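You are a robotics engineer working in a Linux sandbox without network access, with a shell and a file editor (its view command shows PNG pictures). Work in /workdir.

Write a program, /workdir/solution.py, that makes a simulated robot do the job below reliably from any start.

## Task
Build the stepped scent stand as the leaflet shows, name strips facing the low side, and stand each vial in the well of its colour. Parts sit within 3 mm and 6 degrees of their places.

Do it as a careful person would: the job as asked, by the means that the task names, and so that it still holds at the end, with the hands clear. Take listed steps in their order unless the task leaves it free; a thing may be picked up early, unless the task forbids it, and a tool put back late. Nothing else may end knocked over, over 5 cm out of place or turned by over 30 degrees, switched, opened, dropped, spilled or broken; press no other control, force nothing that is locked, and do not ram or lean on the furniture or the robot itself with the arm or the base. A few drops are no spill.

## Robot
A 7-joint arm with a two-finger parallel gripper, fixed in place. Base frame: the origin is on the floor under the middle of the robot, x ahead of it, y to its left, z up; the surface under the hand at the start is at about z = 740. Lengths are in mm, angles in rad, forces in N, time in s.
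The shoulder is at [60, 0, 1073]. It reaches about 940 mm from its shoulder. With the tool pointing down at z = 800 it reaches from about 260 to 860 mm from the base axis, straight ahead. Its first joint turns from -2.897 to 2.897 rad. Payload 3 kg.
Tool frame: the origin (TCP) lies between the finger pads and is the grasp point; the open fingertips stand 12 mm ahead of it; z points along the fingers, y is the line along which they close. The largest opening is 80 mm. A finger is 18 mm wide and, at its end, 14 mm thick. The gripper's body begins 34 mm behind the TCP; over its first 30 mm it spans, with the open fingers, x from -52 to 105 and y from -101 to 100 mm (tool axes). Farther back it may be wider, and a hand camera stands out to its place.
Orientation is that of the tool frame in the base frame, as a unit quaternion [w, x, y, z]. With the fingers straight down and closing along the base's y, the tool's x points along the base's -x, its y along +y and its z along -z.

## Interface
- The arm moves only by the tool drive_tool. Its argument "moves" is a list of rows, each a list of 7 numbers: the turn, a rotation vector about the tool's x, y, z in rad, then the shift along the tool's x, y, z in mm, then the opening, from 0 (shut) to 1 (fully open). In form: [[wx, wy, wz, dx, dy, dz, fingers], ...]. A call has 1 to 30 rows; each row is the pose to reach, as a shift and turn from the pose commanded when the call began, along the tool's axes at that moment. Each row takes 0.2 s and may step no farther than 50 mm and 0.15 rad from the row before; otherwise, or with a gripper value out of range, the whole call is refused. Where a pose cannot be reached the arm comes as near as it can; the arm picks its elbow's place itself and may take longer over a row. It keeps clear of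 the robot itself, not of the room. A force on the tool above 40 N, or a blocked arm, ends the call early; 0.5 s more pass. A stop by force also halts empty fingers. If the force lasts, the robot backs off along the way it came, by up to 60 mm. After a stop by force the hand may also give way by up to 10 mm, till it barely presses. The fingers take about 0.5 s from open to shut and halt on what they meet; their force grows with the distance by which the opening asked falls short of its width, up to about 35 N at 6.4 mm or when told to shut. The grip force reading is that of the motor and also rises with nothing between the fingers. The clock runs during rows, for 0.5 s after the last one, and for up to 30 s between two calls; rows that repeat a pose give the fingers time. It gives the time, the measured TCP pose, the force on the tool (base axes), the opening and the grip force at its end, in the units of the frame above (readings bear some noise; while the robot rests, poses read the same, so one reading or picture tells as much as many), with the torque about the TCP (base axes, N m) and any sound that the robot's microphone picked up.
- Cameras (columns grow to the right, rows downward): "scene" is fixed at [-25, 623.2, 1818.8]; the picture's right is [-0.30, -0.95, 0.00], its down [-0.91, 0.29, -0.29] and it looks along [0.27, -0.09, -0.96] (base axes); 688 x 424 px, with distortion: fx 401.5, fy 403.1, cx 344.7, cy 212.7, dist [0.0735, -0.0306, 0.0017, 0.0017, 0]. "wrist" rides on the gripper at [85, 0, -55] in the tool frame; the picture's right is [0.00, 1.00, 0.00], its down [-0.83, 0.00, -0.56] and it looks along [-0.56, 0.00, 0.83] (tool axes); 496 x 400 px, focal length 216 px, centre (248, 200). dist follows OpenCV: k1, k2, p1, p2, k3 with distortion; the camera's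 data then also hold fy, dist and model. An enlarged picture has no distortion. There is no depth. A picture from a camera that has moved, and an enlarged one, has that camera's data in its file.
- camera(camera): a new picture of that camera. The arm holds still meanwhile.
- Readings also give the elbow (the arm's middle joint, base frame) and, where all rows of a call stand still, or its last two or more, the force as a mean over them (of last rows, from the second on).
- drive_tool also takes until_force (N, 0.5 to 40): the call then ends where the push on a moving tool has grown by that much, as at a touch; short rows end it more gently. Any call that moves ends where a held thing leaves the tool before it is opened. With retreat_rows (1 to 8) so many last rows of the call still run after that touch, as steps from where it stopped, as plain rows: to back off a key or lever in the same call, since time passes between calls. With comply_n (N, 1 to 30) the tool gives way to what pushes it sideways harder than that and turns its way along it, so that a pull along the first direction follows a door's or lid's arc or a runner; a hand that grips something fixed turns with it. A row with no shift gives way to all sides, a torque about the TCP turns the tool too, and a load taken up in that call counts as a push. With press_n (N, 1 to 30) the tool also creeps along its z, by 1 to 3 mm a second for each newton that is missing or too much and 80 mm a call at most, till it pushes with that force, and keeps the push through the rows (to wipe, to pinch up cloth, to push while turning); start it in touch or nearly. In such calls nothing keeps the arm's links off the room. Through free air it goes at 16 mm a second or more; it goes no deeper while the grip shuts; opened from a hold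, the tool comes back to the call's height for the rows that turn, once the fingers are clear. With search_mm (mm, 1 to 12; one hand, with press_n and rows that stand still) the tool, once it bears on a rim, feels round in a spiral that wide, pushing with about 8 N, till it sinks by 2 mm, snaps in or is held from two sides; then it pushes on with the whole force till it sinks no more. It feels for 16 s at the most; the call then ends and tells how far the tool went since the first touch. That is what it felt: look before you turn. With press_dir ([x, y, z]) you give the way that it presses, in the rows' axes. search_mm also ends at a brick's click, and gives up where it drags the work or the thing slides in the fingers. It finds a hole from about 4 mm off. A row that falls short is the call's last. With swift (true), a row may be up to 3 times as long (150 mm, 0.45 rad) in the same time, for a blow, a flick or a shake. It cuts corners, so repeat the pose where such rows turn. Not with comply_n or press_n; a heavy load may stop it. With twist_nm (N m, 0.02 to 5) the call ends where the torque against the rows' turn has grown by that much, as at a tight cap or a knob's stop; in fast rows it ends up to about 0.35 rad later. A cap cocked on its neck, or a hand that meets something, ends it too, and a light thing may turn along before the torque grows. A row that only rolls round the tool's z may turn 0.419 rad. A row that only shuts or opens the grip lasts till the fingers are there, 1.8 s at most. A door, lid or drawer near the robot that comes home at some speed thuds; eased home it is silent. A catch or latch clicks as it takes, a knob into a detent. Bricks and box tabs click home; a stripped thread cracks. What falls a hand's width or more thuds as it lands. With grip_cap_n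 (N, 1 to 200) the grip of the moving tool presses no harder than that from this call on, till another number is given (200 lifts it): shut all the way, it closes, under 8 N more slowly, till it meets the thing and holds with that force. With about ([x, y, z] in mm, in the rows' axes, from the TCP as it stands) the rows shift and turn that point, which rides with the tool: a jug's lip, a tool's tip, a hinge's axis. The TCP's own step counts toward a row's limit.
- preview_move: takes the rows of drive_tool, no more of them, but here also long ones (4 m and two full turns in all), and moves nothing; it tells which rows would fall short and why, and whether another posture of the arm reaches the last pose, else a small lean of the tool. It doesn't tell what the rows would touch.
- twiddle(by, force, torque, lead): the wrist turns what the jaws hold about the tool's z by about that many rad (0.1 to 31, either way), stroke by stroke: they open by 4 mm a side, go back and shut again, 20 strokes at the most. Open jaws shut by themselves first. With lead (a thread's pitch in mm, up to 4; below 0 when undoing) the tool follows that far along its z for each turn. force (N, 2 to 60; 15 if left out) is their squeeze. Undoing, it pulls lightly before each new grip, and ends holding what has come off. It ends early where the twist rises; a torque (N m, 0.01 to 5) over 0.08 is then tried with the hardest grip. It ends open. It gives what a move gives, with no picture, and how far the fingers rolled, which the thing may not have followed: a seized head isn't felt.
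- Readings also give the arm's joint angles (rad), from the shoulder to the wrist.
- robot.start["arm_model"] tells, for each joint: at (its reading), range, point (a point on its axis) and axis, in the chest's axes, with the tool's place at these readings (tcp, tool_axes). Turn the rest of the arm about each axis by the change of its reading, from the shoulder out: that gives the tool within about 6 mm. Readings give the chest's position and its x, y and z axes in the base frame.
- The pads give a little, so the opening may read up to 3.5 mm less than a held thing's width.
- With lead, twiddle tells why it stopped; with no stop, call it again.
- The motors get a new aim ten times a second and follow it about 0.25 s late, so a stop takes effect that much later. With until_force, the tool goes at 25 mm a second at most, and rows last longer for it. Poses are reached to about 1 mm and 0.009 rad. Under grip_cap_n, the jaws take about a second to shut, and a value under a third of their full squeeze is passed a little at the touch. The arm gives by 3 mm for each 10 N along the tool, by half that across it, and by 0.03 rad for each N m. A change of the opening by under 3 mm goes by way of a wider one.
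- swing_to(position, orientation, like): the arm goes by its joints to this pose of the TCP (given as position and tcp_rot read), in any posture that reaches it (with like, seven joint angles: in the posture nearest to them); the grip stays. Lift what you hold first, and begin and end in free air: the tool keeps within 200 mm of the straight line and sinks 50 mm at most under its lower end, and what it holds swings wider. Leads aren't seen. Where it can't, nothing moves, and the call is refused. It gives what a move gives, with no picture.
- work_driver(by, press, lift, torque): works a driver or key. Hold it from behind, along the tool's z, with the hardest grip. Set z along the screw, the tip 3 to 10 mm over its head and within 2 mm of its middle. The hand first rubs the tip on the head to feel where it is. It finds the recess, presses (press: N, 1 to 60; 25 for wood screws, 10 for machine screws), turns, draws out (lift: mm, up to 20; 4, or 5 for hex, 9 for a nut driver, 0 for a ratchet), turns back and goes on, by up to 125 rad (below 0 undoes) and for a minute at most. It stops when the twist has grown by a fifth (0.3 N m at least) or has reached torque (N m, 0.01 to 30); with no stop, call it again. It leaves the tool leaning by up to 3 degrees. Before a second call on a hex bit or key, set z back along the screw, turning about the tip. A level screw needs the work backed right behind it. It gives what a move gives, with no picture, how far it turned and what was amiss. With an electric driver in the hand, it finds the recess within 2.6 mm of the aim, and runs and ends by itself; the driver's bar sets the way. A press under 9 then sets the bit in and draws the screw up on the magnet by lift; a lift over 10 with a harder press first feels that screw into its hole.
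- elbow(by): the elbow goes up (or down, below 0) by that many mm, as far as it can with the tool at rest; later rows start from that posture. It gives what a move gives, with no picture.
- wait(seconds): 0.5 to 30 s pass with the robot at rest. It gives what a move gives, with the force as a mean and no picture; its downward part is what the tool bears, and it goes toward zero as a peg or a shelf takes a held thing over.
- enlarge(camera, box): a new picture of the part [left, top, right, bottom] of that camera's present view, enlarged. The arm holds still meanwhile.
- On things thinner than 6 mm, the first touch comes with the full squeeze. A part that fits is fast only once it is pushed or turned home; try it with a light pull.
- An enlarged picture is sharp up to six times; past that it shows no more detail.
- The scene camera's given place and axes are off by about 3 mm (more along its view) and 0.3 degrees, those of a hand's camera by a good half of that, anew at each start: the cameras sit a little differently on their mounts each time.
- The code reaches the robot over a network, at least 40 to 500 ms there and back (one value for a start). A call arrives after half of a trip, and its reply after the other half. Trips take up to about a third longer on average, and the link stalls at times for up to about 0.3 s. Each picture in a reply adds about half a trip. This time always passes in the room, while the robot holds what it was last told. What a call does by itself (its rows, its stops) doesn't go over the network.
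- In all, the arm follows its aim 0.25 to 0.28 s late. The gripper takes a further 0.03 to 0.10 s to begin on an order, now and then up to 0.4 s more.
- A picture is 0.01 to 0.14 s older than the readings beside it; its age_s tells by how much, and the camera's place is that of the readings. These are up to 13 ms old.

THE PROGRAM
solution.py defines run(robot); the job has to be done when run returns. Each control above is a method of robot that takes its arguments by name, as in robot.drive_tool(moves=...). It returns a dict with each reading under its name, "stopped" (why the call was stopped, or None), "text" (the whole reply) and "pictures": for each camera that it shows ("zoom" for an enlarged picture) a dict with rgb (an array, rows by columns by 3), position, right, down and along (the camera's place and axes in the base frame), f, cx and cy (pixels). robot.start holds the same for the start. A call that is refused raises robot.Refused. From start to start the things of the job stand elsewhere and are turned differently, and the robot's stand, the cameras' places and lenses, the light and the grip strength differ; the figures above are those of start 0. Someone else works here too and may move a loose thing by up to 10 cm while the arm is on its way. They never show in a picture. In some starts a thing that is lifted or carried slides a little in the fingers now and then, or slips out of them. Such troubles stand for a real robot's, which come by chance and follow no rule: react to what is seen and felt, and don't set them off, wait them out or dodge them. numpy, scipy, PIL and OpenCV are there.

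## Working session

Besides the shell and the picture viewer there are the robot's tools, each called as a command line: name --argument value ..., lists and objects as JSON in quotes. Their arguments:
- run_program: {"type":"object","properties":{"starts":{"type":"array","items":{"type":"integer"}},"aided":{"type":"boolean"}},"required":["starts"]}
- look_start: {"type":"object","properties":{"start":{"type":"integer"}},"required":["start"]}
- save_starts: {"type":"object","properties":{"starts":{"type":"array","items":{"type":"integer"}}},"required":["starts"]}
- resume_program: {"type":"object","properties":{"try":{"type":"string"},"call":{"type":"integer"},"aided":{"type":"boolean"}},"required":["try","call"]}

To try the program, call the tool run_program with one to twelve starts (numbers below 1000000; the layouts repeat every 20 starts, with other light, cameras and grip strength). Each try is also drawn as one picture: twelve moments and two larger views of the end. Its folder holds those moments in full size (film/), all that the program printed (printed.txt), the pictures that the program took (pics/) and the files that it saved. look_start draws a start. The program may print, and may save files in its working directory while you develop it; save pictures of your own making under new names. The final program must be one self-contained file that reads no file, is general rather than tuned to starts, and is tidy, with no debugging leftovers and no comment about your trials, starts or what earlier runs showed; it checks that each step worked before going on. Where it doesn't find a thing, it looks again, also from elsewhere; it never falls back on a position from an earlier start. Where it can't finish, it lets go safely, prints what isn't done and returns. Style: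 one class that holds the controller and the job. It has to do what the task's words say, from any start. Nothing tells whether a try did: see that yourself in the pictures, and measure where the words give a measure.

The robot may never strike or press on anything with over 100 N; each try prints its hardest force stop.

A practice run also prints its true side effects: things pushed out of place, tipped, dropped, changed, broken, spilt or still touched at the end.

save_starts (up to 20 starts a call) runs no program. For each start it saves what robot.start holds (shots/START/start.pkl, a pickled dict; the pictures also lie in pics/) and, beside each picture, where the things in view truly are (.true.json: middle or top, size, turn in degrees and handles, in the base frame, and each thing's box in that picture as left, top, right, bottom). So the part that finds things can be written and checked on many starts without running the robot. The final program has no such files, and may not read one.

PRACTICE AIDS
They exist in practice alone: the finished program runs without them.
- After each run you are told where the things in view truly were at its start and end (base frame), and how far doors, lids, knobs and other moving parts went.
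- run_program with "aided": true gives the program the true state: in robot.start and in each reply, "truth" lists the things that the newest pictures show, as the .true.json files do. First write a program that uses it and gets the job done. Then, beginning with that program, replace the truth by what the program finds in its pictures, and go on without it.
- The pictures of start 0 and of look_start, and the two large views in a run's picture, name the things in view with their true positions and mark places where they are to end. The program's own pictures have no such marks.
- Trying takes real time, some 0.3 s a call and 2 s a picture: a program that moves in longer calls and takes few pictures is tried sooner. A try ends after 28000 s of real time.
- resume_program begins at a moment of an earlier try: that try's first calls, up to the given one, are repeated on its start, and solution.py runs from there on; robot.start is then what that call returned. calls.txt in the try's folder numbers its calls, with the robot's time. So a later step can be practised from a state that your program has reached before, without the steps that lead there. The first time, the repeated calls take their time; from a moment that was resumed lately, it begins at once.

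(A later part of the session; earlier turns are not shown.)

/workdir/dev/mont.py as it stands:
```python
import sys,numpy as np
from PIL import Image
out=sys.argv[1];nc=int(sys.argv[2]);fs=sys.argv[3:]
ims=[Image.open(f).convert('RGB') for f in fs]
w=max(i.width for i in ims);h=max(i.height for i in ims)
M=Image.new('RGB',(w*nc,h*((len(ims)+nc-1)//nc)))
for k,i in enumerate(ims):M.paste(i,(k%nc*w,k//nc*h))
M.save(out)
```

run_program --starts '[390,391,392,393,394,395,396,397,398,399]'

```text
start 390: the program ran to its end; ended at 635 s after 376 calls; force stops 0; side effects: none; picture: runs/053_start390/film.png
truly, at the start (base frame, mm): slotted base middle [324.0, 427.0, 751.0], turned 120.0 degrees; stepped cheek middle [590.0, 416.0, 799.0], turned -43.0 degrees; stepped cheek middle [637.0, 372.0, 799.0], turned -43.0 degrees; base note shelf middle [212.0, 690.0, 748.0], turned 48.0 degrees; brown scent vial middle [588.0, 163.0, 772.0], turned 34.0 degrees; red scent vial middle [542.0, 617.0, 772.0], turned 144.0 degrees; black scent vial middle [423.0, 267.0, 772.0], turned 172.0 degrees; heart note shelf middle [205.0, 830.0, 748.0], turned -138.0 degrees; pink scent vial middle [462.0, 609.0, 772.0], turned -43.0 degrees; purple scent vial middle [521.0, 442.0, 772.0], turned -36.0 degrees; blue scent vial middle [553.0, 203.0, 772.0], turned 107.0 degrees; top note shelf middle [251.0, 619.0, 748.0], turned 48.0 degrees; yellow scent vial middle [711.0, 352.0, 772.0], turned -95.0 degrees; orange scent vial middle [425.0, 201.0, 772.0], turned 156.0 degrees; green scent vial middle [507.0, 332.0, 772.0], turned 115.0 degrees
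truly, at the end (base frame, mm): slotted base middle [324.0, 427.0, 751.0], turned 120.0 degrees; stepped cheek middle [371.0, 348.0, 805.0], turned 120.0 degrees; stepped cheek middle [277.0, 506.0, 805.0], turned 120.0 degrees; base note shelf middle [367.0, 452.0, 784.0], turned 120.0 degrees; brown scent vial middle [393.0, 407.0, 813.0], turned 65.0 degrees; red scent vial middle [366.0, 452.0, 813.0], turned -50.0 degrees; black scent vial middle [340.0, 496.0, 813.0], turned -157.0 degrees; heart note shelf middle [324.0, 427.0, 818.0], turned 120.0 degrees; pink scent vial middle [351.0, 383.0, 847.0], turned -73.0 degrees; purple scent vial middle [325.0, 428.0, 847.0], turned -51.0 degrees; blue scent vial middle [298.0, 473.0, 847.0], turned 122.0 degrees; top note shelf middle [281.0, 402.0, 852.0], turned 120.0 degrees; yellow scent vial middle [308.0, 358.0, 881.0], turned -65.0 degrees; orange scent vial middle [281.0, 403.0, 881.0], turned -173.0 degrees; green scent vial middle [255.0, 448.0, 881.0], turned 146.0 degrees
The stand is built and filled.

start 391: the program ran to its end; ended at 790 s after 403 calls; force stops 0; side effects: none; picture: runs/053_start391/film.png
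truly, at the start (base frame, mm): slotted base middle [593.0, 394.0, 751.0], turned -67.0 degrees; stepped cheek middle [722.0, 241.0, 799.0], turned -54.0 degrees; stepped cheek middle [760.0, 189.0, 799.0], turned -54.0 degrees; base note shelf middle [391.0, 577.0, 748.0], turned 45.0 degrees; brown scent vial middle [455.0, 235.0, 772.0], turned 168.0 degrees; red scent vial middle [411.0, 287.0, 772.0], turned 114.0 degrees; black scent vial middle [720.0, 48.0, 772.0], turned -42.0 degrees; heart note shelf middle [288.0, 619.0, 748.0], turned -118.0 degrees; pink scent vial middle [845.0, 176.0, 772.0], turned -80.0 degrees; purple scent vial middle [608.0, 62.0, 772.0], turned -92.0 degrees; blue scent vial middle [513.0, 146.0, 772.0], turned 112.0 degrees; top note shelf middle [366.0, 440.0, 748.0], turned 40.0 degrees; yellow scent vial middle [441.0, 169.0, 772.0], turned -114.0 degrees; orange scent vial middle [555.0, 178.0, 772.0], turned -177.0 degrees; green scent vial middle [664.0, -26.0, 772.0], turned 128.0 degrees; cheek rack middle [741.0, 215.0, 749.0], turned -54.0 degrees
truly, at the end (base frame, mm): slotted base middle [593.0, 394.0, 751.0], turned -67.0 degrees; stepped cheek middle [558.0, 478.0, 805.0], turned -67.0 degrees; stepped cheek middle [629.0, 309.0, 805.0], turned -67.0 degrees; base note shelf middle [548.0, 374.0, 784.0], turned -67.0 degrees; brown scent vial middle [528.0, 422.0, 813.0], turned -4.0 degrees; red scent vial middle [548.0, 374.0, 813.0], turned -59.0 degrees; black scent vial middle [568.0, 326.0, 813.0], turned -20.0 degrees; heart note shelf middle [593.0, 393.0, 818.0], turned -67.0 degrees; pink scent vial middle [573.0, 441.0, 847.0], turned -57.0 degrees; purple scent vial middle [593.0, 393.0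, 847.0], turned 111.0 degrees; blue scent vial middle [613.0, 346.0, 847.0], turned -60.0 degrees; top note shelf middle [640.0, 413.0, 852.0], turned -67.0 degrees; yellow scent vial middle [620.0, 461.0, 881.0], turned -106.0 degrees; orange scent vial middle [640.0, 413.0, 881.0], turned -154.0 degrees; green scent vial middle [660.0, 366.0, 881.0], turned 166.0 degrees; leaflet middle [712.0, 665.0, 873.0], turned -47.0 degrees
truly, parts that move: gift box right side turns from 90 (shut) to 0 (open) degrees: 0 at the start, 0 to 0 on the way, 0 at the end; gift box right back ear turns from 90 (shut) to 0 (open) degrees: 0 at the start, 0 to 0 on the way, 0 at the end
The stand is built and filled.

start 392: the program ran to its end; ended at 752 s after 444 calls; force stops 0; side effects: none; picture: runs/053_start392/film.png
truly, at the start (base frame, mm): slotted base middle [402.0, 570.0, 751.0], turned 87.0 degrees; stepped cheek middle [582.0, 662.0, 799.0], turned 1.0 degrees; stepped cheek middle [646.0, 663.0, 799.0], turned 1.0 degrees; base note shelf middle [174.0, 544.0, 748.0], turned -97.0 degrees; brown scent vial middle [648.0, 421.0, 772.0], turned 85.0 degrees; red scent vial middle [654.0, 474.0, 772.0], turned -20.0 degrees; black scent vial middle [527.0, 464.0, 772.0], turned 96.0 degrees; heart note shelf middle [-4.0, 505.0, 748.0], turned 76.0 degrees; pink scent vial middle [520.0, 768.0, 772.0], turned 159.0 degrees; purple scent vial middle [385.0, 725.0, 772.0], turned 169.0 degrees; blue scent vial middle [640.0, 523.0, 772.0], turned -121.0 degrees; top note shelf middle [260.0, 565.0, 748.0], turned -94.0 degrees; yellow scent vial middle [427.0, 402.0, 772.0], turned -70.0 degrees; orange scent vial middle [764.0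, 441.0, 772.0], turned -11.0 degrees; green scent vial middle [331.0, 420.0, 772.0], turned 17.0 degrees
truly, at the end (base frame, mm): slotted base middle [402.0, 570.0, 751.0], turned 87.0 degrees; stepped cheek middle [397.0, 478.0, 805.0], turned -93.0 degrees; stepped cheek middle [408.0, 662.0, 805.0], turned -93.0 degrees; base note shelf middle [353.0, 573.0, 784.0], turned -93.0 degrees; brown scent vial middle [356.0, 625.0, 813.0], turned 52.0 degrees; red scent vial middle [353.0, 574.0, 813.0], turned -69.0 degrees; black scent vial middle [350.0, 522.0, 813.0], turned -27.0 degrees; heart note shelf middle [402.0, 570.0, 818.0], turned -93.0 degrees; pink scent vial middle [404.0, 622.0, 847.0], turned 140.0 degrees; purple scent vial middle [402.0, 571.0, 847.0], turned -104.0 degrees; blue scent vial middle [398.0, 519.0, 847.0], turned -4.0 degrees; top note shelf middle [452.0, 567.0, 852.0], turned -93.0 degrees; yellow scent vial middle [456.0, 620.0, 881.0], turned -103.0 degrees; orange scent vial middle [453.0, 568.0, 881.0], turned 15.0 degrees; green scent vial middle [450.0, 516.0, 881.0], turned 74.0 degrees; leaflet middle [329.0, 920.0, 873.0], turned -2.0 degrees
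The stand is built and filled.

start 393: the program ran to its end; ended at 734 s after 427 calls; force stops 0; side effects: none; picture: runs/053_start393/film.png
truly, at the start (base frame, mm): slotted base middle [655.0, 245.0, 751.0], turned -97.0 degrees; stepped cheek middle [734.0, 34.0, 799.0], turned -83.0 degrees; stepped cheek middle [742.0, -29.0, 799.0], turned -83.0 degrees; base note shelf middle [650.0, 510.0, 748.0], turned 9.0 degrees; brown scent vial middle [635.0, -95.0, 772.0], turned -118.0 degrees; red scent vial middle [614.0, 32.0, 772.0], turned -166.0 degrees; black scent vial middle [480.0, 258.0, 772.0], turned 164.0 degrees; heart note shelf middle [620.0, 603.0, 748.0], turned -2.0 degrees; pink scent vial middle [517.0, 315.0, 772.0], turned 83.0 degrees; purple scent vial middle [482.0, 117.0, 772.0], turned 155.0 degrees; blue scent vial middle [549.0, 1.0, 772.0], turned 6.0 degrees; top note shelf middle [604.0, 415.0, 748.0], turned 0.0 degrees; yellow scent vial middle [830.0, 120.0, 772.0], turned 0.0 degrees; orange scent vial middle [571.0, -84.0, 772.0], turned 46.0 degrees; green scent vial middle [495.0, 24.0, 772.0], turned 65.0 degrees
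truly, at the end (base frame, mm): slotted base middle [655.0, 245.0, 751.0], turned -97.0 degrees; stepped cheek middle [644.0, 154.0, 805.0], turned -97.0 degrees; stepped cheek middle [666.0, 337.0, 805.0], turned -97.0 degrees; base note shelf middle [606.0, 251.0, 784.0], turned -97.0 degrees; brown scent vial middle [613.0, 303.0, 813.0], turned 85.0 degrees; red scent vial middle [606.0, 251.0, 813.0], turned 53.0 degrees; black scent vial middle [600.0, 200.0, 813.0], turned -38.0 degrees; heart note shelf middle [654.0, 246.0, 818.0], turned -97.0 degrees; pink scent vial middle [660.0, 297.0, 847.0], turned -134.0 degrees; purple scent vial middle [654.0, 246.0, 847.0], turned -47.0 degrees; blue scent vial middle [648.0, 194.0, 847.0], turned -180.0 degrees; top note shelf middle [705.0, 240.0, 852.0], turned -97.0 degrees; yellow scent vial middle [711.0, 292.0, 881.0], turned 9.0 degrees; orange scent vial middle [705.0, 240.0, 881.0], turned 84.0 degrees; green scent vial middle [698.0, 188.0, 881.0], turned 88.0 degrees; cheek rack middle [738.0, 2.0, 749.0], turned -83.0 degrees
At the top note shelf: the top note shelf slipped out.
The stand is built and filled.

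start 394: the program ran to its end; ended at 680 s after 396 calls; force stops 0; side effects: none; picture: runs/053_start394/film.png
truly, at the start (base frame, mm): slotted base middle [379.0, 532.0, 751.0], turned -52.0 degrees; stepped cheek middle [556.0, 365.0, 799.0], turned -45.0 degrees; stepped cheek middle [601.0, 319.0, 799.0], turned -45.0 degrees; base note shelf middle [320.0, 748.0, 748.0], turned 38.0 degrees; brown scent vial middle [495.0, 380.0, 772.0], turned 34.0 degrees; red scent vial middle [474.0, 262.0, 772.0], turned -10.0 degrees; black scent vial middle [652.0, 265.0, 772.0], turned -53.0 degrees; heart note shelf middle [61.0, 735.0, 748.0], turned -131.0 degrees; pink scent vial middle [344.0, 302.0, 772.0], turned 118.0 degrees; purple scent vial middle [516.0, 178.0, 772.0], turned 3.0 degrees; blue scent vial middle [578.0, 167.0, 772.0], turned -172.0 degrees; top note shelf middle [223.0, 434.0, 748.0], turned 137.0 degrees; yellow scent vial middle [539.0, 454.0, 772.0], turned -125.0 degrees; orange scent vial middle [607.0, 209.0, 772.0], turned -112.0 degrees; green scent vial middle [407.0, 330.0, 772.0], turned -91.0 degrees
truly, at the end (base frame, mm): slotted base middle [379.0, 532.0, 751.0], turned -52.0 degrees; stepped cheek middle [436.0, 459.0, 805.0], turned 128.0 degrees; stepped cheek middle [322.0, 604.0, 805.0], turned 128.0 degrees; base note shelf middle [418.0, 562.0, 784.0], turned 128.0 degrees; brown scent vial middle [449.0, 521.0, 813.0], turned 72.0 degrees; red scent vial middle [417.0, 562.0, 813.0], turned 13.0 degrees; black scent vial middle [385.0, 603.0, 813.0], turned 135.0 degrees; heart note shelf middle [379.0, 532.0, 818.0], turned 128.0 degrees; pink scent vial middle [411.0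, 492.0, 847.0], turned 111.0 degrees; purple scent vial middle [379.0, 533.0, 847.0], turned 27.0 degrees; blue scent vial middle [347.0, 574.0, 847.0], turned -148.0 degrees; top note shelf middle [340.0, 501.0, 852.0], turned 128.0 degrees; yellow scent vial middle [372.0, 461.0, 881.0], turned -119.0 degrees; orange scent vial middle [340.0, 502.0, 881.0], turned -72.0 degrees; green scent vial middle [308.0, 542.0, 881.0], turned -68.0 degrees; leaflet middle [631.0, 680.0, 873.0], turned -40.0 degrees
The stand is built and filled.

start 395: the program ran to its end; ended at 732 s after 425 calls; force stops 0; side effects: none; picture: runs/053_start395/film.png
truly, at the start (base frame, mm): slotted base middle [543.0, 382.0, 751.0], turned -52.0 degrees; stepped cheek middle [782.0, 265.0, 799.0], turned -49.0 degrees; stepped cheek middle [824.0, 217.0, 799.0], turned -49.0 degrees; base note shelf middle [398.0, 596.0, 748.0], turned 46.0 degrees; brown scent vial middle [755.0, 397.0, 772.0], turned -171.0 degrees; red scent vial middle [447.0, 264.0, 772.0], turned 179.0 degrees; black scent vial middle [755.0, 100.0, 772.0], turned -56.0 degrees; heart note shelf middle [289.0, 620.0, 748.0], turned 48.0 degrees; pink scent vial middle [625.0, 85.0, 772.0], turned 142.0 degrees; purple scent vial middle [801.0, 112.0, 772.0], turned -127.0 degrees; blue scent vial middle [587.0, 109.0, 772.0], turned 109.0 degrees; top note shelf middle [392.0, 486.0, 748.0], turned 47.0 degrees; yellow scent vial middle [716.0, 309.0, 772.0], turned 110.0 degrees; orange scent vial middle [556.0, 155.0, 772.0], turned 138.0 degrees; green scent vial middle [497.0, 201.0, 772.0], turned -103.0 degrees
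truly, at the end (base frame, mm): slotted base middle [543.0, 382.0, 751.0], turned -52.0 degrees; stepped cheek middle [488.0, 455.0, 805.0], turned -52.0 degrees; stepped cheek middle [600.0, 309.0, 805.0], turned -52.0 degrees; base note shelf middle [504.0, 352.0, 784.0], turned -52.0 degrees; brown scent vial middle [473.0, 394.0, 813.0], turned 166.0 degrees; red scent vial middle [504.0, 352.0, 813.0], turned 30.0 degrees; black scent vial middle [536.0, 312.0, 813.0], turned -34.0 degrees; heart note shelf middle [543.0, 382.0, 818.0], turned -52.0 degrees; pink scent vial middle [512.0, 422.0, 847.0], turned -16.0 degrees; purple scent vial middle [543.0, 381.0, 847.0], turned 75.0 degrees; blue scent vial middle [575.0, 340.0, 847.0], turned -41.0 degrees; top note shelf middle [584.0, 413.0, 852.0], turned -52.0 degrees; yellow scent vial middle [552.0, 454.0, 881.0], turned -48.0 degrees; orange scent vial middle [584.0, 413.0, 881.0], turned 145.0 degrees; green scent vial middle [616.0, 372.0, 881.0], turned -95.0 degrees; leaflet middle [767.0, 614.0, 873.0], turned -53.0 degrees
At the heart note shelf: the heart note shelf slipped out.
The stand is built and filled.

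start 396: the program ran to its end; ended at 760 s after 440 calls; force stops 0; side effects: none; picture: runs/053_start396/film.png
truly, at the start (base frame, mm): slotted base middle [582.0, 394.0, 751.0], turned -47.0 degrees; stepped cheek middle [764.0, 341.0, 799.0], turned -41.0 degrees; stepped cheek middle [812.0, 299.0, 799.0], turned -41.0 degrees; base note shelf middle [345.0, 572.0, 748.0], turned 23.0 degrees; brown scent vial middle [851.0, 219.0, 772.0], turned -57.0 degrees; red scent vial middle [615.0, 137.0, 772.0], turned -6.0 degrees; black scent vial middle [664.0, 216.0, 772.0], turned -143.0 degrees; heart note shelf middle [250.0, 695.0, 748.0], turned 54.0 degrees; pink scent vial middle [717.0, 191.0, 772.0], turned -99.0 degrees; purple scent vial middle [685.0, 484.0, 772.0], turned -59.0 degrees; blue scent vial middle [443.0, 220.0, 772.0], turned -164.0 degrees; top note shelf middle [461.0, 526.0, 748.0], turned 49.0 degrees; yellow scent vial middle [673.0, 107.0, 772.0], turned 143.0 degrees; orange scent vial middle [741.0, 65.0, 772.0], turned 165.0 degrees; green scent vial middle [890.0, 242.0, 772.0], turned -129.0 degrees
truly, at the end (base frame, mm): slotted base middle [582.0, 394.0, 751.0], turned -47.0 degrees; stepped cheek middle [519.0, 461.0, 805.0], turned 133.0 degrees; stepped cheek middle [645.0, 328.0, 805.0], turned 133.0 degrees; base note shelf middle [618.0, 428.0, 784.0], turned 134.0 degrees; brown scent vial middle [653.0, 390.0, 813.0], turned 136.0 degrees; red scent vial middle [618.0, 428.0, 813.0], turned 37.0 degrees; black scent vial middle [582.0, 465.0, 813.0], turned -84.0 degrees; heart note shelf middle [583.0, 394.0, 818.0], turned 134.0 degrees; pink scent vial middle [619.0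, 357.0, 847.0], turned -71.0 degrees; purple scent vial middle [582.0, 395.0, 847.0], turned -13.0 degrees; blue scent vial middle [547.0, 432.0, 847.0], turned -150.0 degrees; top note shelf middle [546.0, 360.0, 852.0], turned 134.0 degrees; yellow scent vial middle [581.0, 322.0, 881.0], turned 157.0 degrees; orange scent vial middle [546.0, 360.0, 881.0], turned -150.0 degrees; green scent vial middle [510.0, 397.0, 881.0], turned 65.0 degrees; cheek rack middle [788.0, 320.0, 749.0], turned -41.0 degrees
At the top note shelf: the top note shelf slipped out.
At the purple vial: the purple vial slipped out.
The stand is built and filled.

start 397: the program ran to its end; ended at 822 s after 408 calls; force stops 0; side effects: none; picture: runs/053_start397/film.png
truly, at the start (base frame, mm): slotted base middle [549.0, 210.0, 751.0], turned 49.0 degrees; stepped cheek middle [791.0, 232.0, 799.0], turned -51.0 degrees; stepped cheek middle [831.0, 183.0, 799.0], turned -51.0 degrees; base note shelf middle [266.0, 539.0, 748.0], turned -132.0 degrees; brown scent vial middle [746.0, 30.0, 772.0], turned -157.0 degrees; red scent vial middle [810.0, 59.0, 772.0], turned 116.0 degrees; black scent vial middle [925.0, 150.0, 772.0], turned -34.0 degrees; heart note shelf middle [384.0, 402.0, 748.0], turned -17.0 degrees; pink scent vial middle [670.0, 117.0, 772.0], turned 177.0 degrees; purple scent vial middle [588.0, 416.0, 772.0], turned 82.0 degrees; blue scent vial middle [668.0, 27.0, 772.0], turned -101.0 degrees; top note shelf middle [687.0, 428.0, 748.0], turned 137.0 degrees; yellow scent vial middle [655.0, 335.0, 772.0], turned 175.0 degrees; orange scent vial middle [818.0, -5.0, 772.0], turned -84.0 degrees; green scent vial middle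 [898.0, 105.0, 772.0], turned -78.0 degrees; votive middle [168.0, 607.0, 754.0], turned -45.0 degrees
truly, at the end (base frame, mm): slotted base middle [549.0, 210.0, 751.0], turned 49.0 degrees; stepped cheek middle [489.0, 141.0, 805.0], turned 49.0 degrees; stepped cheek middle [610.0, 279.0, 805.0], turned 49.0 degrees; base note shelf middle [587.0, 178.0, 784.0], turned 49.0 degrees; brown scent vial middle [552.0, 139.0, 813.0], turned -18.0 degrees; red scent vial middle [586.0, 178.0, 813.0], turned -104.0 degrees; black scent vial middle [622.0, 217.0, 813.0], turned 120.0 degrees; heart note shelf middle [550.0, 210.0, 818.0], turned 49.0 degrees; pink scent vial middle [516.0, 172.0, 847.0], turned 120.0 degrees; purple scent vial middle [550.0, 210.0, 847.0], turned -5.0 degrees; blue scent vial middle [584.0, 250.0, 847.0], turned -142.0 degrees; top note shelf middle [512.0, 243.0, 852.0], turned 49.0 degrees; yellow scent vial middle [478.0, 204.0, 881.0], turned 134.0 degrees; orange scent vial middle [513.0, 243.0, 881.0], turned -49.0 degrees; green scent vial middle [546.0, 283.0, 881.0], turned 136.0 degrees
The stand is built and filled.

start 398: the program ran to its end; ended at 674 s after 406 calls; force stops 0; side effects: none; picture: runs/053_start398/film.png
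truly, at the start (base frame, mm): slotted base middle [685.0, 448.0, 751.0], turned -40.0 degrees; stepped cheek middle [827.0, 350.0, 799.0], turned -47.0 degrees; stepped cheek middle [871.0, 303.0, 799.0], turned -47.0 degrees; base note shelf middle [332.0, 670.0, 748.0], turned 64.0 degrees; brown scent vial middle [673.0, 119.0, 772.0], turned -127.0 degrees; red scent vial middle [741.0, 254.0, 772.0], turned -137.0 degrees; black scent vial middle [625.0, 294.0, 772.0], turned 79.0 degrees; heart note shelf middle [535.0, 636.0, 748.0], turned 77.0 degrees; pink scent vial middle [754.0, 190.0, 772.0], turned -135.0 degrees; purple scent vial middle [548.0, 351.0, 772.0], turned 33.0 degrees; blue scent vial middle [675.0, 193.0, 772.0], turned 2.0 degrees; top note shelf middle [455.0, 330.0, 748.0], turned -57.0 degrees; yellow scent vial middle [808.0, 115.0, 772.0], turned -29.0 degrees; orange scent vial middle [572.0, 173.0, 772.0], turned -58.0 degrees; green scent vial middle [734.0, 32.0, 772.0], turned 106.0 degrees
truly, at the end (base frame, mm): slotted base middle [684.0, 448.0, 751.0], turned -40.0 degrees; stepped cheek middle [614.0, 507.0, 805.0], turned -40.0 degrees; stepped cheek middle [755.0, 389.0, 805.0], turned -40.0 degrees; base note shelf middle [652.0, 410.0, 784.0], turned -40.0 degrees; brown scent vial middle [611.0, 444.0, 813.0], turned -107.0 degrees; red scent vial middle [652.0, 411.0, 813.0], turned -102.0 degrees; black scent vial middle [692.0, 378.0, 813.0], turned 114.0 degrees; heart note shelf middle [684.0, 448.0, 818.0], turned -40.0 degrees; pink scent vial middle [643.0, 481.0, 847.0], turned 66.0 degrees; purple scent vial middle [684.0, 448.0, 847.0], turned -143.0 degrees; blue scent vial middle [724.0, 416.0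, 847.0], turned 37.0 degrees; top note shelf middle [716.0, 487.0, 852.0], turned -40.0 degrees; yellow scent vial middle [677.0, 520.0, 881.0], turned -9.0 degrees; orange scent vial middle [717.0, 487.0, 881.0], turned -67.0 degrees; green scent vial middle [757.0, 454.0, 881.0], turned 141.0 degrees; leaflet middle [787.0, 696.0, 873.0], turned -46.0 degrees
The stand is built and filled.

start 399: the program ran to its end; ended at 745 s after 436 calls; force stops 0; side effects: none; picture: runs/053_start399/film.png
truly, at the start (base frame, mm): slotted base middle [693.0, 345.0, 751.0], turned -134.0 degrees; stepped cheek middle [787.0, 215.0, 799.0], turned -56.0 degrees; stepped cheek middle [823.0, 162.0, 799.0], turned -56.0 degrees; base note shelf middle [488.0, 484.0, 748.0], turned 57.0 degrees; brown scent vial middle [872.0, 326.0, 772.0], turned -26.0 degrees; red scent vial middle [882.0, 108.0, 772.0], turned 177.0 degrees; black scent vial middle [703.0, 84.0, 772.0], turned 164.0 degrees; heart note shelf middle [479.0, 664.0, 748.0], turned 52.0 degrees; pink scent vial middle [564.0, 169.0, 772.0], turned -6.0 degrees; purple scent vial middle [786.0, 25.0, 772.0], turned -118.0 degrees; blue scent vial middle [947.0, 79.0, 772.0], turned 52.0 degrees; top note shelf middle [572.0, 430.0, 748.0], turned 38.0 degrees; yellow scent vial middle [726.0, -2.0, 772.0], turned 30.0 degrees; orange scent vial middle [811.0, -45.0, 772.0], turned 79.0 degrees; green scent vial middle [666.0, 134.0, 772.0], turned 109.0 degrees
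truly, at the end (base frame, mm): slotted base middle [693.0, 345.0, 751.0], turned -134.0 degrees; stepped cheek middle [757.0, 411.0, 805.0], turned 46.0 degrees; stepped cheek middle [629.0, 279.0, 805.0], turned 46.0 degrees; base note shelf middle [729.0, 310.0, 784.0], turned 46.0 degrees; brown scent vial middle [692.0, 273.0, 813.0], turned 95.0 degrees; red scent vial middle [729.0, 310.0, 813.0], turned -62.0 degrees; black scent vial middle [765.0, 347.0, 813.0], turned -75.0 degrees; heart note shelf middle [693.0, 344.0, 818.0], turned 46.0 degrees; pink scent vial middle [657.0, 306.0, 847.0], turned -65.0 degrees; purple scent vial middle [693.0, 344.0, 847.0], turned -164.0 degrees; blue scent vial middle [730.0, 382.0, 847.0], turned 173.0 degrees; top note shelf middle [657.0, 380.0, 852.0], turned 46.0 degrees; yellow scent vial middle [621.0, 343.0, 881.0], turned 61.0 degrees; orange scent vial middle [657.0, 380.0, 881.0], turned 109.0 degrees; green scent vial middle [694.0, 417.0, 881.0], turned 124.0 degrees; cheek rack middle [805.0, 188.0, 749.0], turned -56.0 degrees
At the base note shelf: not seen where it was: base note shelf.
The stand is built and filled.
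```

```bash
cd /workdir && cat dev/check.py; head -2 dev/r047.txt; python3 dev/mont.py /tmp/m.png 4 $(for s in 390 391 392 393 394 395 396 397 398 399; do ls runs/053_start$s/pics/*wrist.png | tail -2 | head -1; done)
```

```text
import sys, numpy as np
# per line: start; base x y yaw; cheek x y z yaw (2); then per shelf: x y z yaw + 3 vials x y z
for line in open(sys.argv[1]):
    v = [float(t) for t in line.split()]
    if not v: continue
    s, bx, by, byaw = v[:4]; v = v[4:]
    yaw = byaw if abs((v[3] - byaw + 180) % 360 - 180) < 90 else byaw + 180
    c, n = np.cos(np.radians(yaw)), np.sin(np.radians(yaw))
    loc = lambda p: np.array([c * (p[0] - bx) + n * (p[1] - by), -n * (p[0] - bx) + c * (p[1] - by), p[2]])
    e, a = [], []
    for k in (0, 4):
        p = loc(v[k:k + 3]); e.append(np.linalg.norm(p - (92 * np.sign(p[0]), 0, 805))); a.append(v[k + 3] - yaw)
    ev = []
    for r in range(3):
        w = v[8 + 13 * r: 21 + 13 * r]
        e.append(np.linalg.norm(loc(w) - (0, 50 * (r - 1), 784 + 34 * r))); a.append(w[3] - yaw)
        for j in range(3):
            ev.append(np.linalg.norm(loc(w[4 + 3 * j:]) - loc(w) - (52 * (j - 1), 0, 29)))
    print(int(s), 'boards %.1f mm %.0f deg; vials %.1f mm' % (max(e), max(abs((np.array(a) + 180) % 360 - 180)), max(ev)))
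350 324 427 120 371 348 805 121 277 507 805 121 367 453 784 121 393 408 813 366 453 813 340 497 813 324 428 818 121 351 383 847 324 428 847 298 473 847 281 403 852 121 308 358 881 282 403 881 255 448 881
351 593 394 -67 629 309 805 -67 557 478 805 -67 547 374 784 -67 527 422 813 547 375 813 568 327 813 592 394 818 -67 571 441 847 593 393 847 612 346 847 639 413 852 -67 619 462 881 639 414 881 659 366 881
```

View /tmp/m.png

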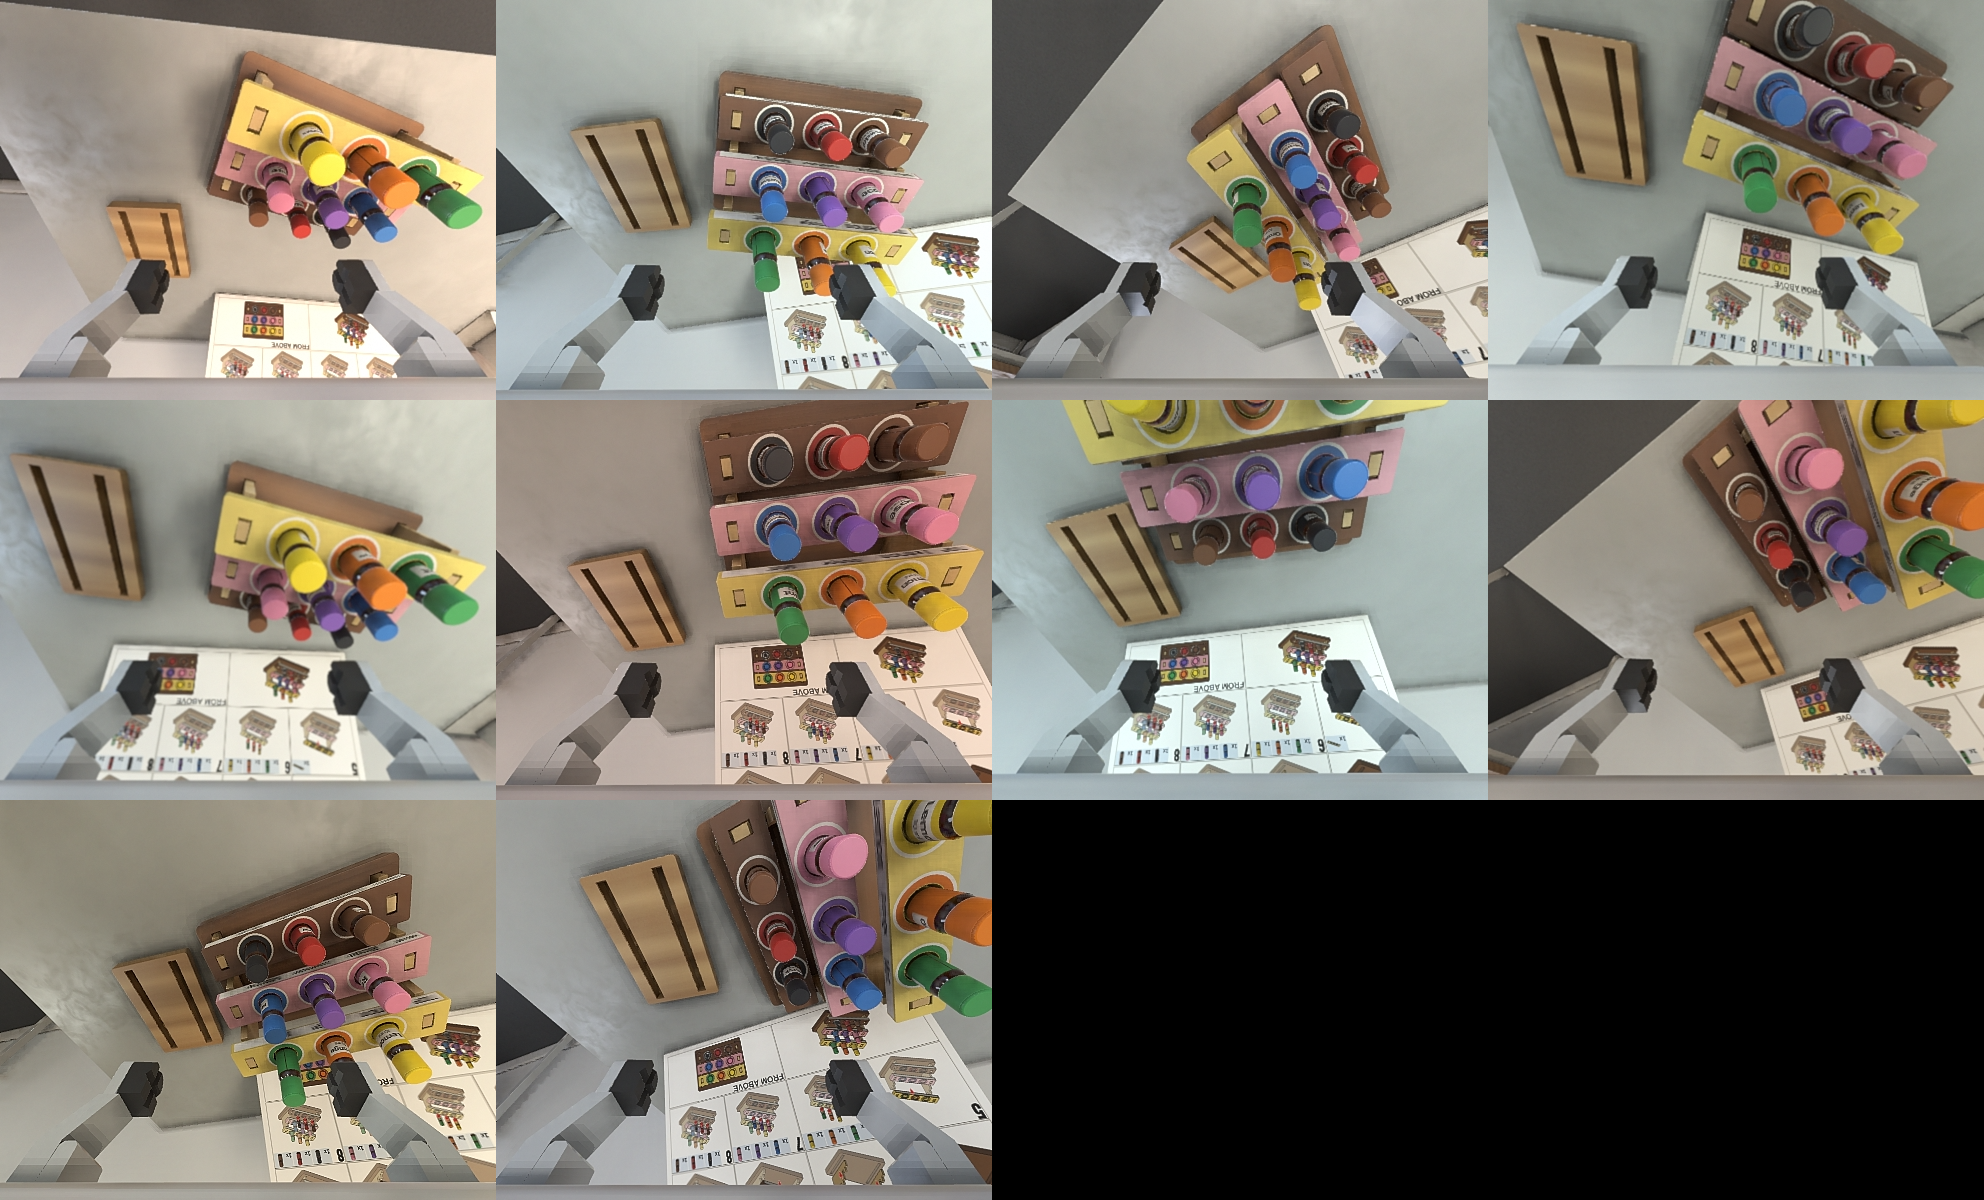

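```bash
cd /workdir && cat > dev/r053.txt <<'EOF'
390 324 427 120 371 348 805 120 277 506 805 120 367 452 784 120 393 407 813 366 452 813 340 496 813 324 427 818 120 351 383 847 325 428 847 298 473 847 281 402 852 120 308 358 881 281 403 881 255 448 881
391 593 394 -67 558 478 805 -67 629 309 805 -67 548 374 784 -67 528 422 813 548 374 813 568 326 813 593 393 818 -67 573 441 847 593 393 847 613 346 847 640 413 852 -67 620 461 881 640 413 881 660 366 881
392 402 570 87 397 478 805 -93 408 662 805 -93 353 573 784 -93 356 625 813 353 574 813 350 522 813 402 570 818 -93 404 622 847 402 571 847 398 519 847 452 567 852 -93 456 620 881 453 568 881 450 516 881
393 655 245 -97 644 154 805 -97 666 337 805 -97 606 251 784 -97 613 303 813 606 251 813 600 200 813 654 246 818 -97 660 297 847 654 246 847 648 194 847 705 240 852 -97 711 292 881 705 240 881 698 188 881
394 379 532 -52 436 459 805 128 322 604 805 128 418 562 784 128 449 521 813 417 562 813 385 603 813 379 532 818 128 411 492 847 379 533 847 347 574 847 340 501 852 128 372 461 881 340 502 881 308 542 881
395 543 382 -52 488 455 805 -52 600 309 805 -52 504 352 784 -52 473 394 813 504 352 813 536 312 813 543 382 818 -52 512 422 847 543 381 847 575 340 847 584 413 852 -52 552 454 881 584 413 881 616 372 881
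396 582 394 -47 519 461 805 133 645 328 805 133 618 428 784 134 653 390 813 618 428 813 582 465 813 583 394 818 134 619 357 847 582 395 847 547 432 847 546 360 852 134 581 322 881 546 360 881 510 397 881
397 549 210 49 489 141 805 49 610 279 805 49 587 178 784 49 552 139 813 586 178 813 622 217 813 550 210 818 49 516 172 847 550 210 847 584 250 847 512 243 852 49 478 204 881 513 243 881 546 283 881
398 684 448 -40 614 507 805 -40 755 389 805 -40 652 410 784 -40 611 444 813 652 411 813 692 378 813 684 448 818 -40 643 481 847 684 448 847 724 416 847 716 487 852 -40 677 520 881 717 487 881 757 454 881
399 693 345 -134 757 411 805 46 629 279 805 46 729 310 784 46 692 273 813 729 310 813 765 347 813 693 344 818 46 657 306 847 693 344 847 730 382 847 657 380 852 46 621 343 881 657 380 881 694 417 881
EOF
python3 dev/check.py dev/r053.txt; cmp solution.py dev/keep/final8.py && ls runs | grep -c "start40[0-9]$"
```

```text
390 boards 1.2 mm 0 deg; vials 1.4 mm
391 boards 1.2 mm 0 deg; vials 0.9 mm
392 boards 1.2 mm 0 deg; vials 1.7 mm
393 boards 1.4 mm 0 deg; vials 0.8 mm
394 boards 0.9 mm 0 deg; vials 1.0 mm
395 boards 1.7 mm 0 deg; vials 1.4 mm
396 boards 1.3 mm 1 deg; vials 1.4 mm
397 boards 1.0 mm 0 deg; vials 1.3 mm
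398 boards 0.7 mm 0 deg; vials 1.4 mm
399 boards 1.0 mm 0 deg; vials 1.1 mm
0
```

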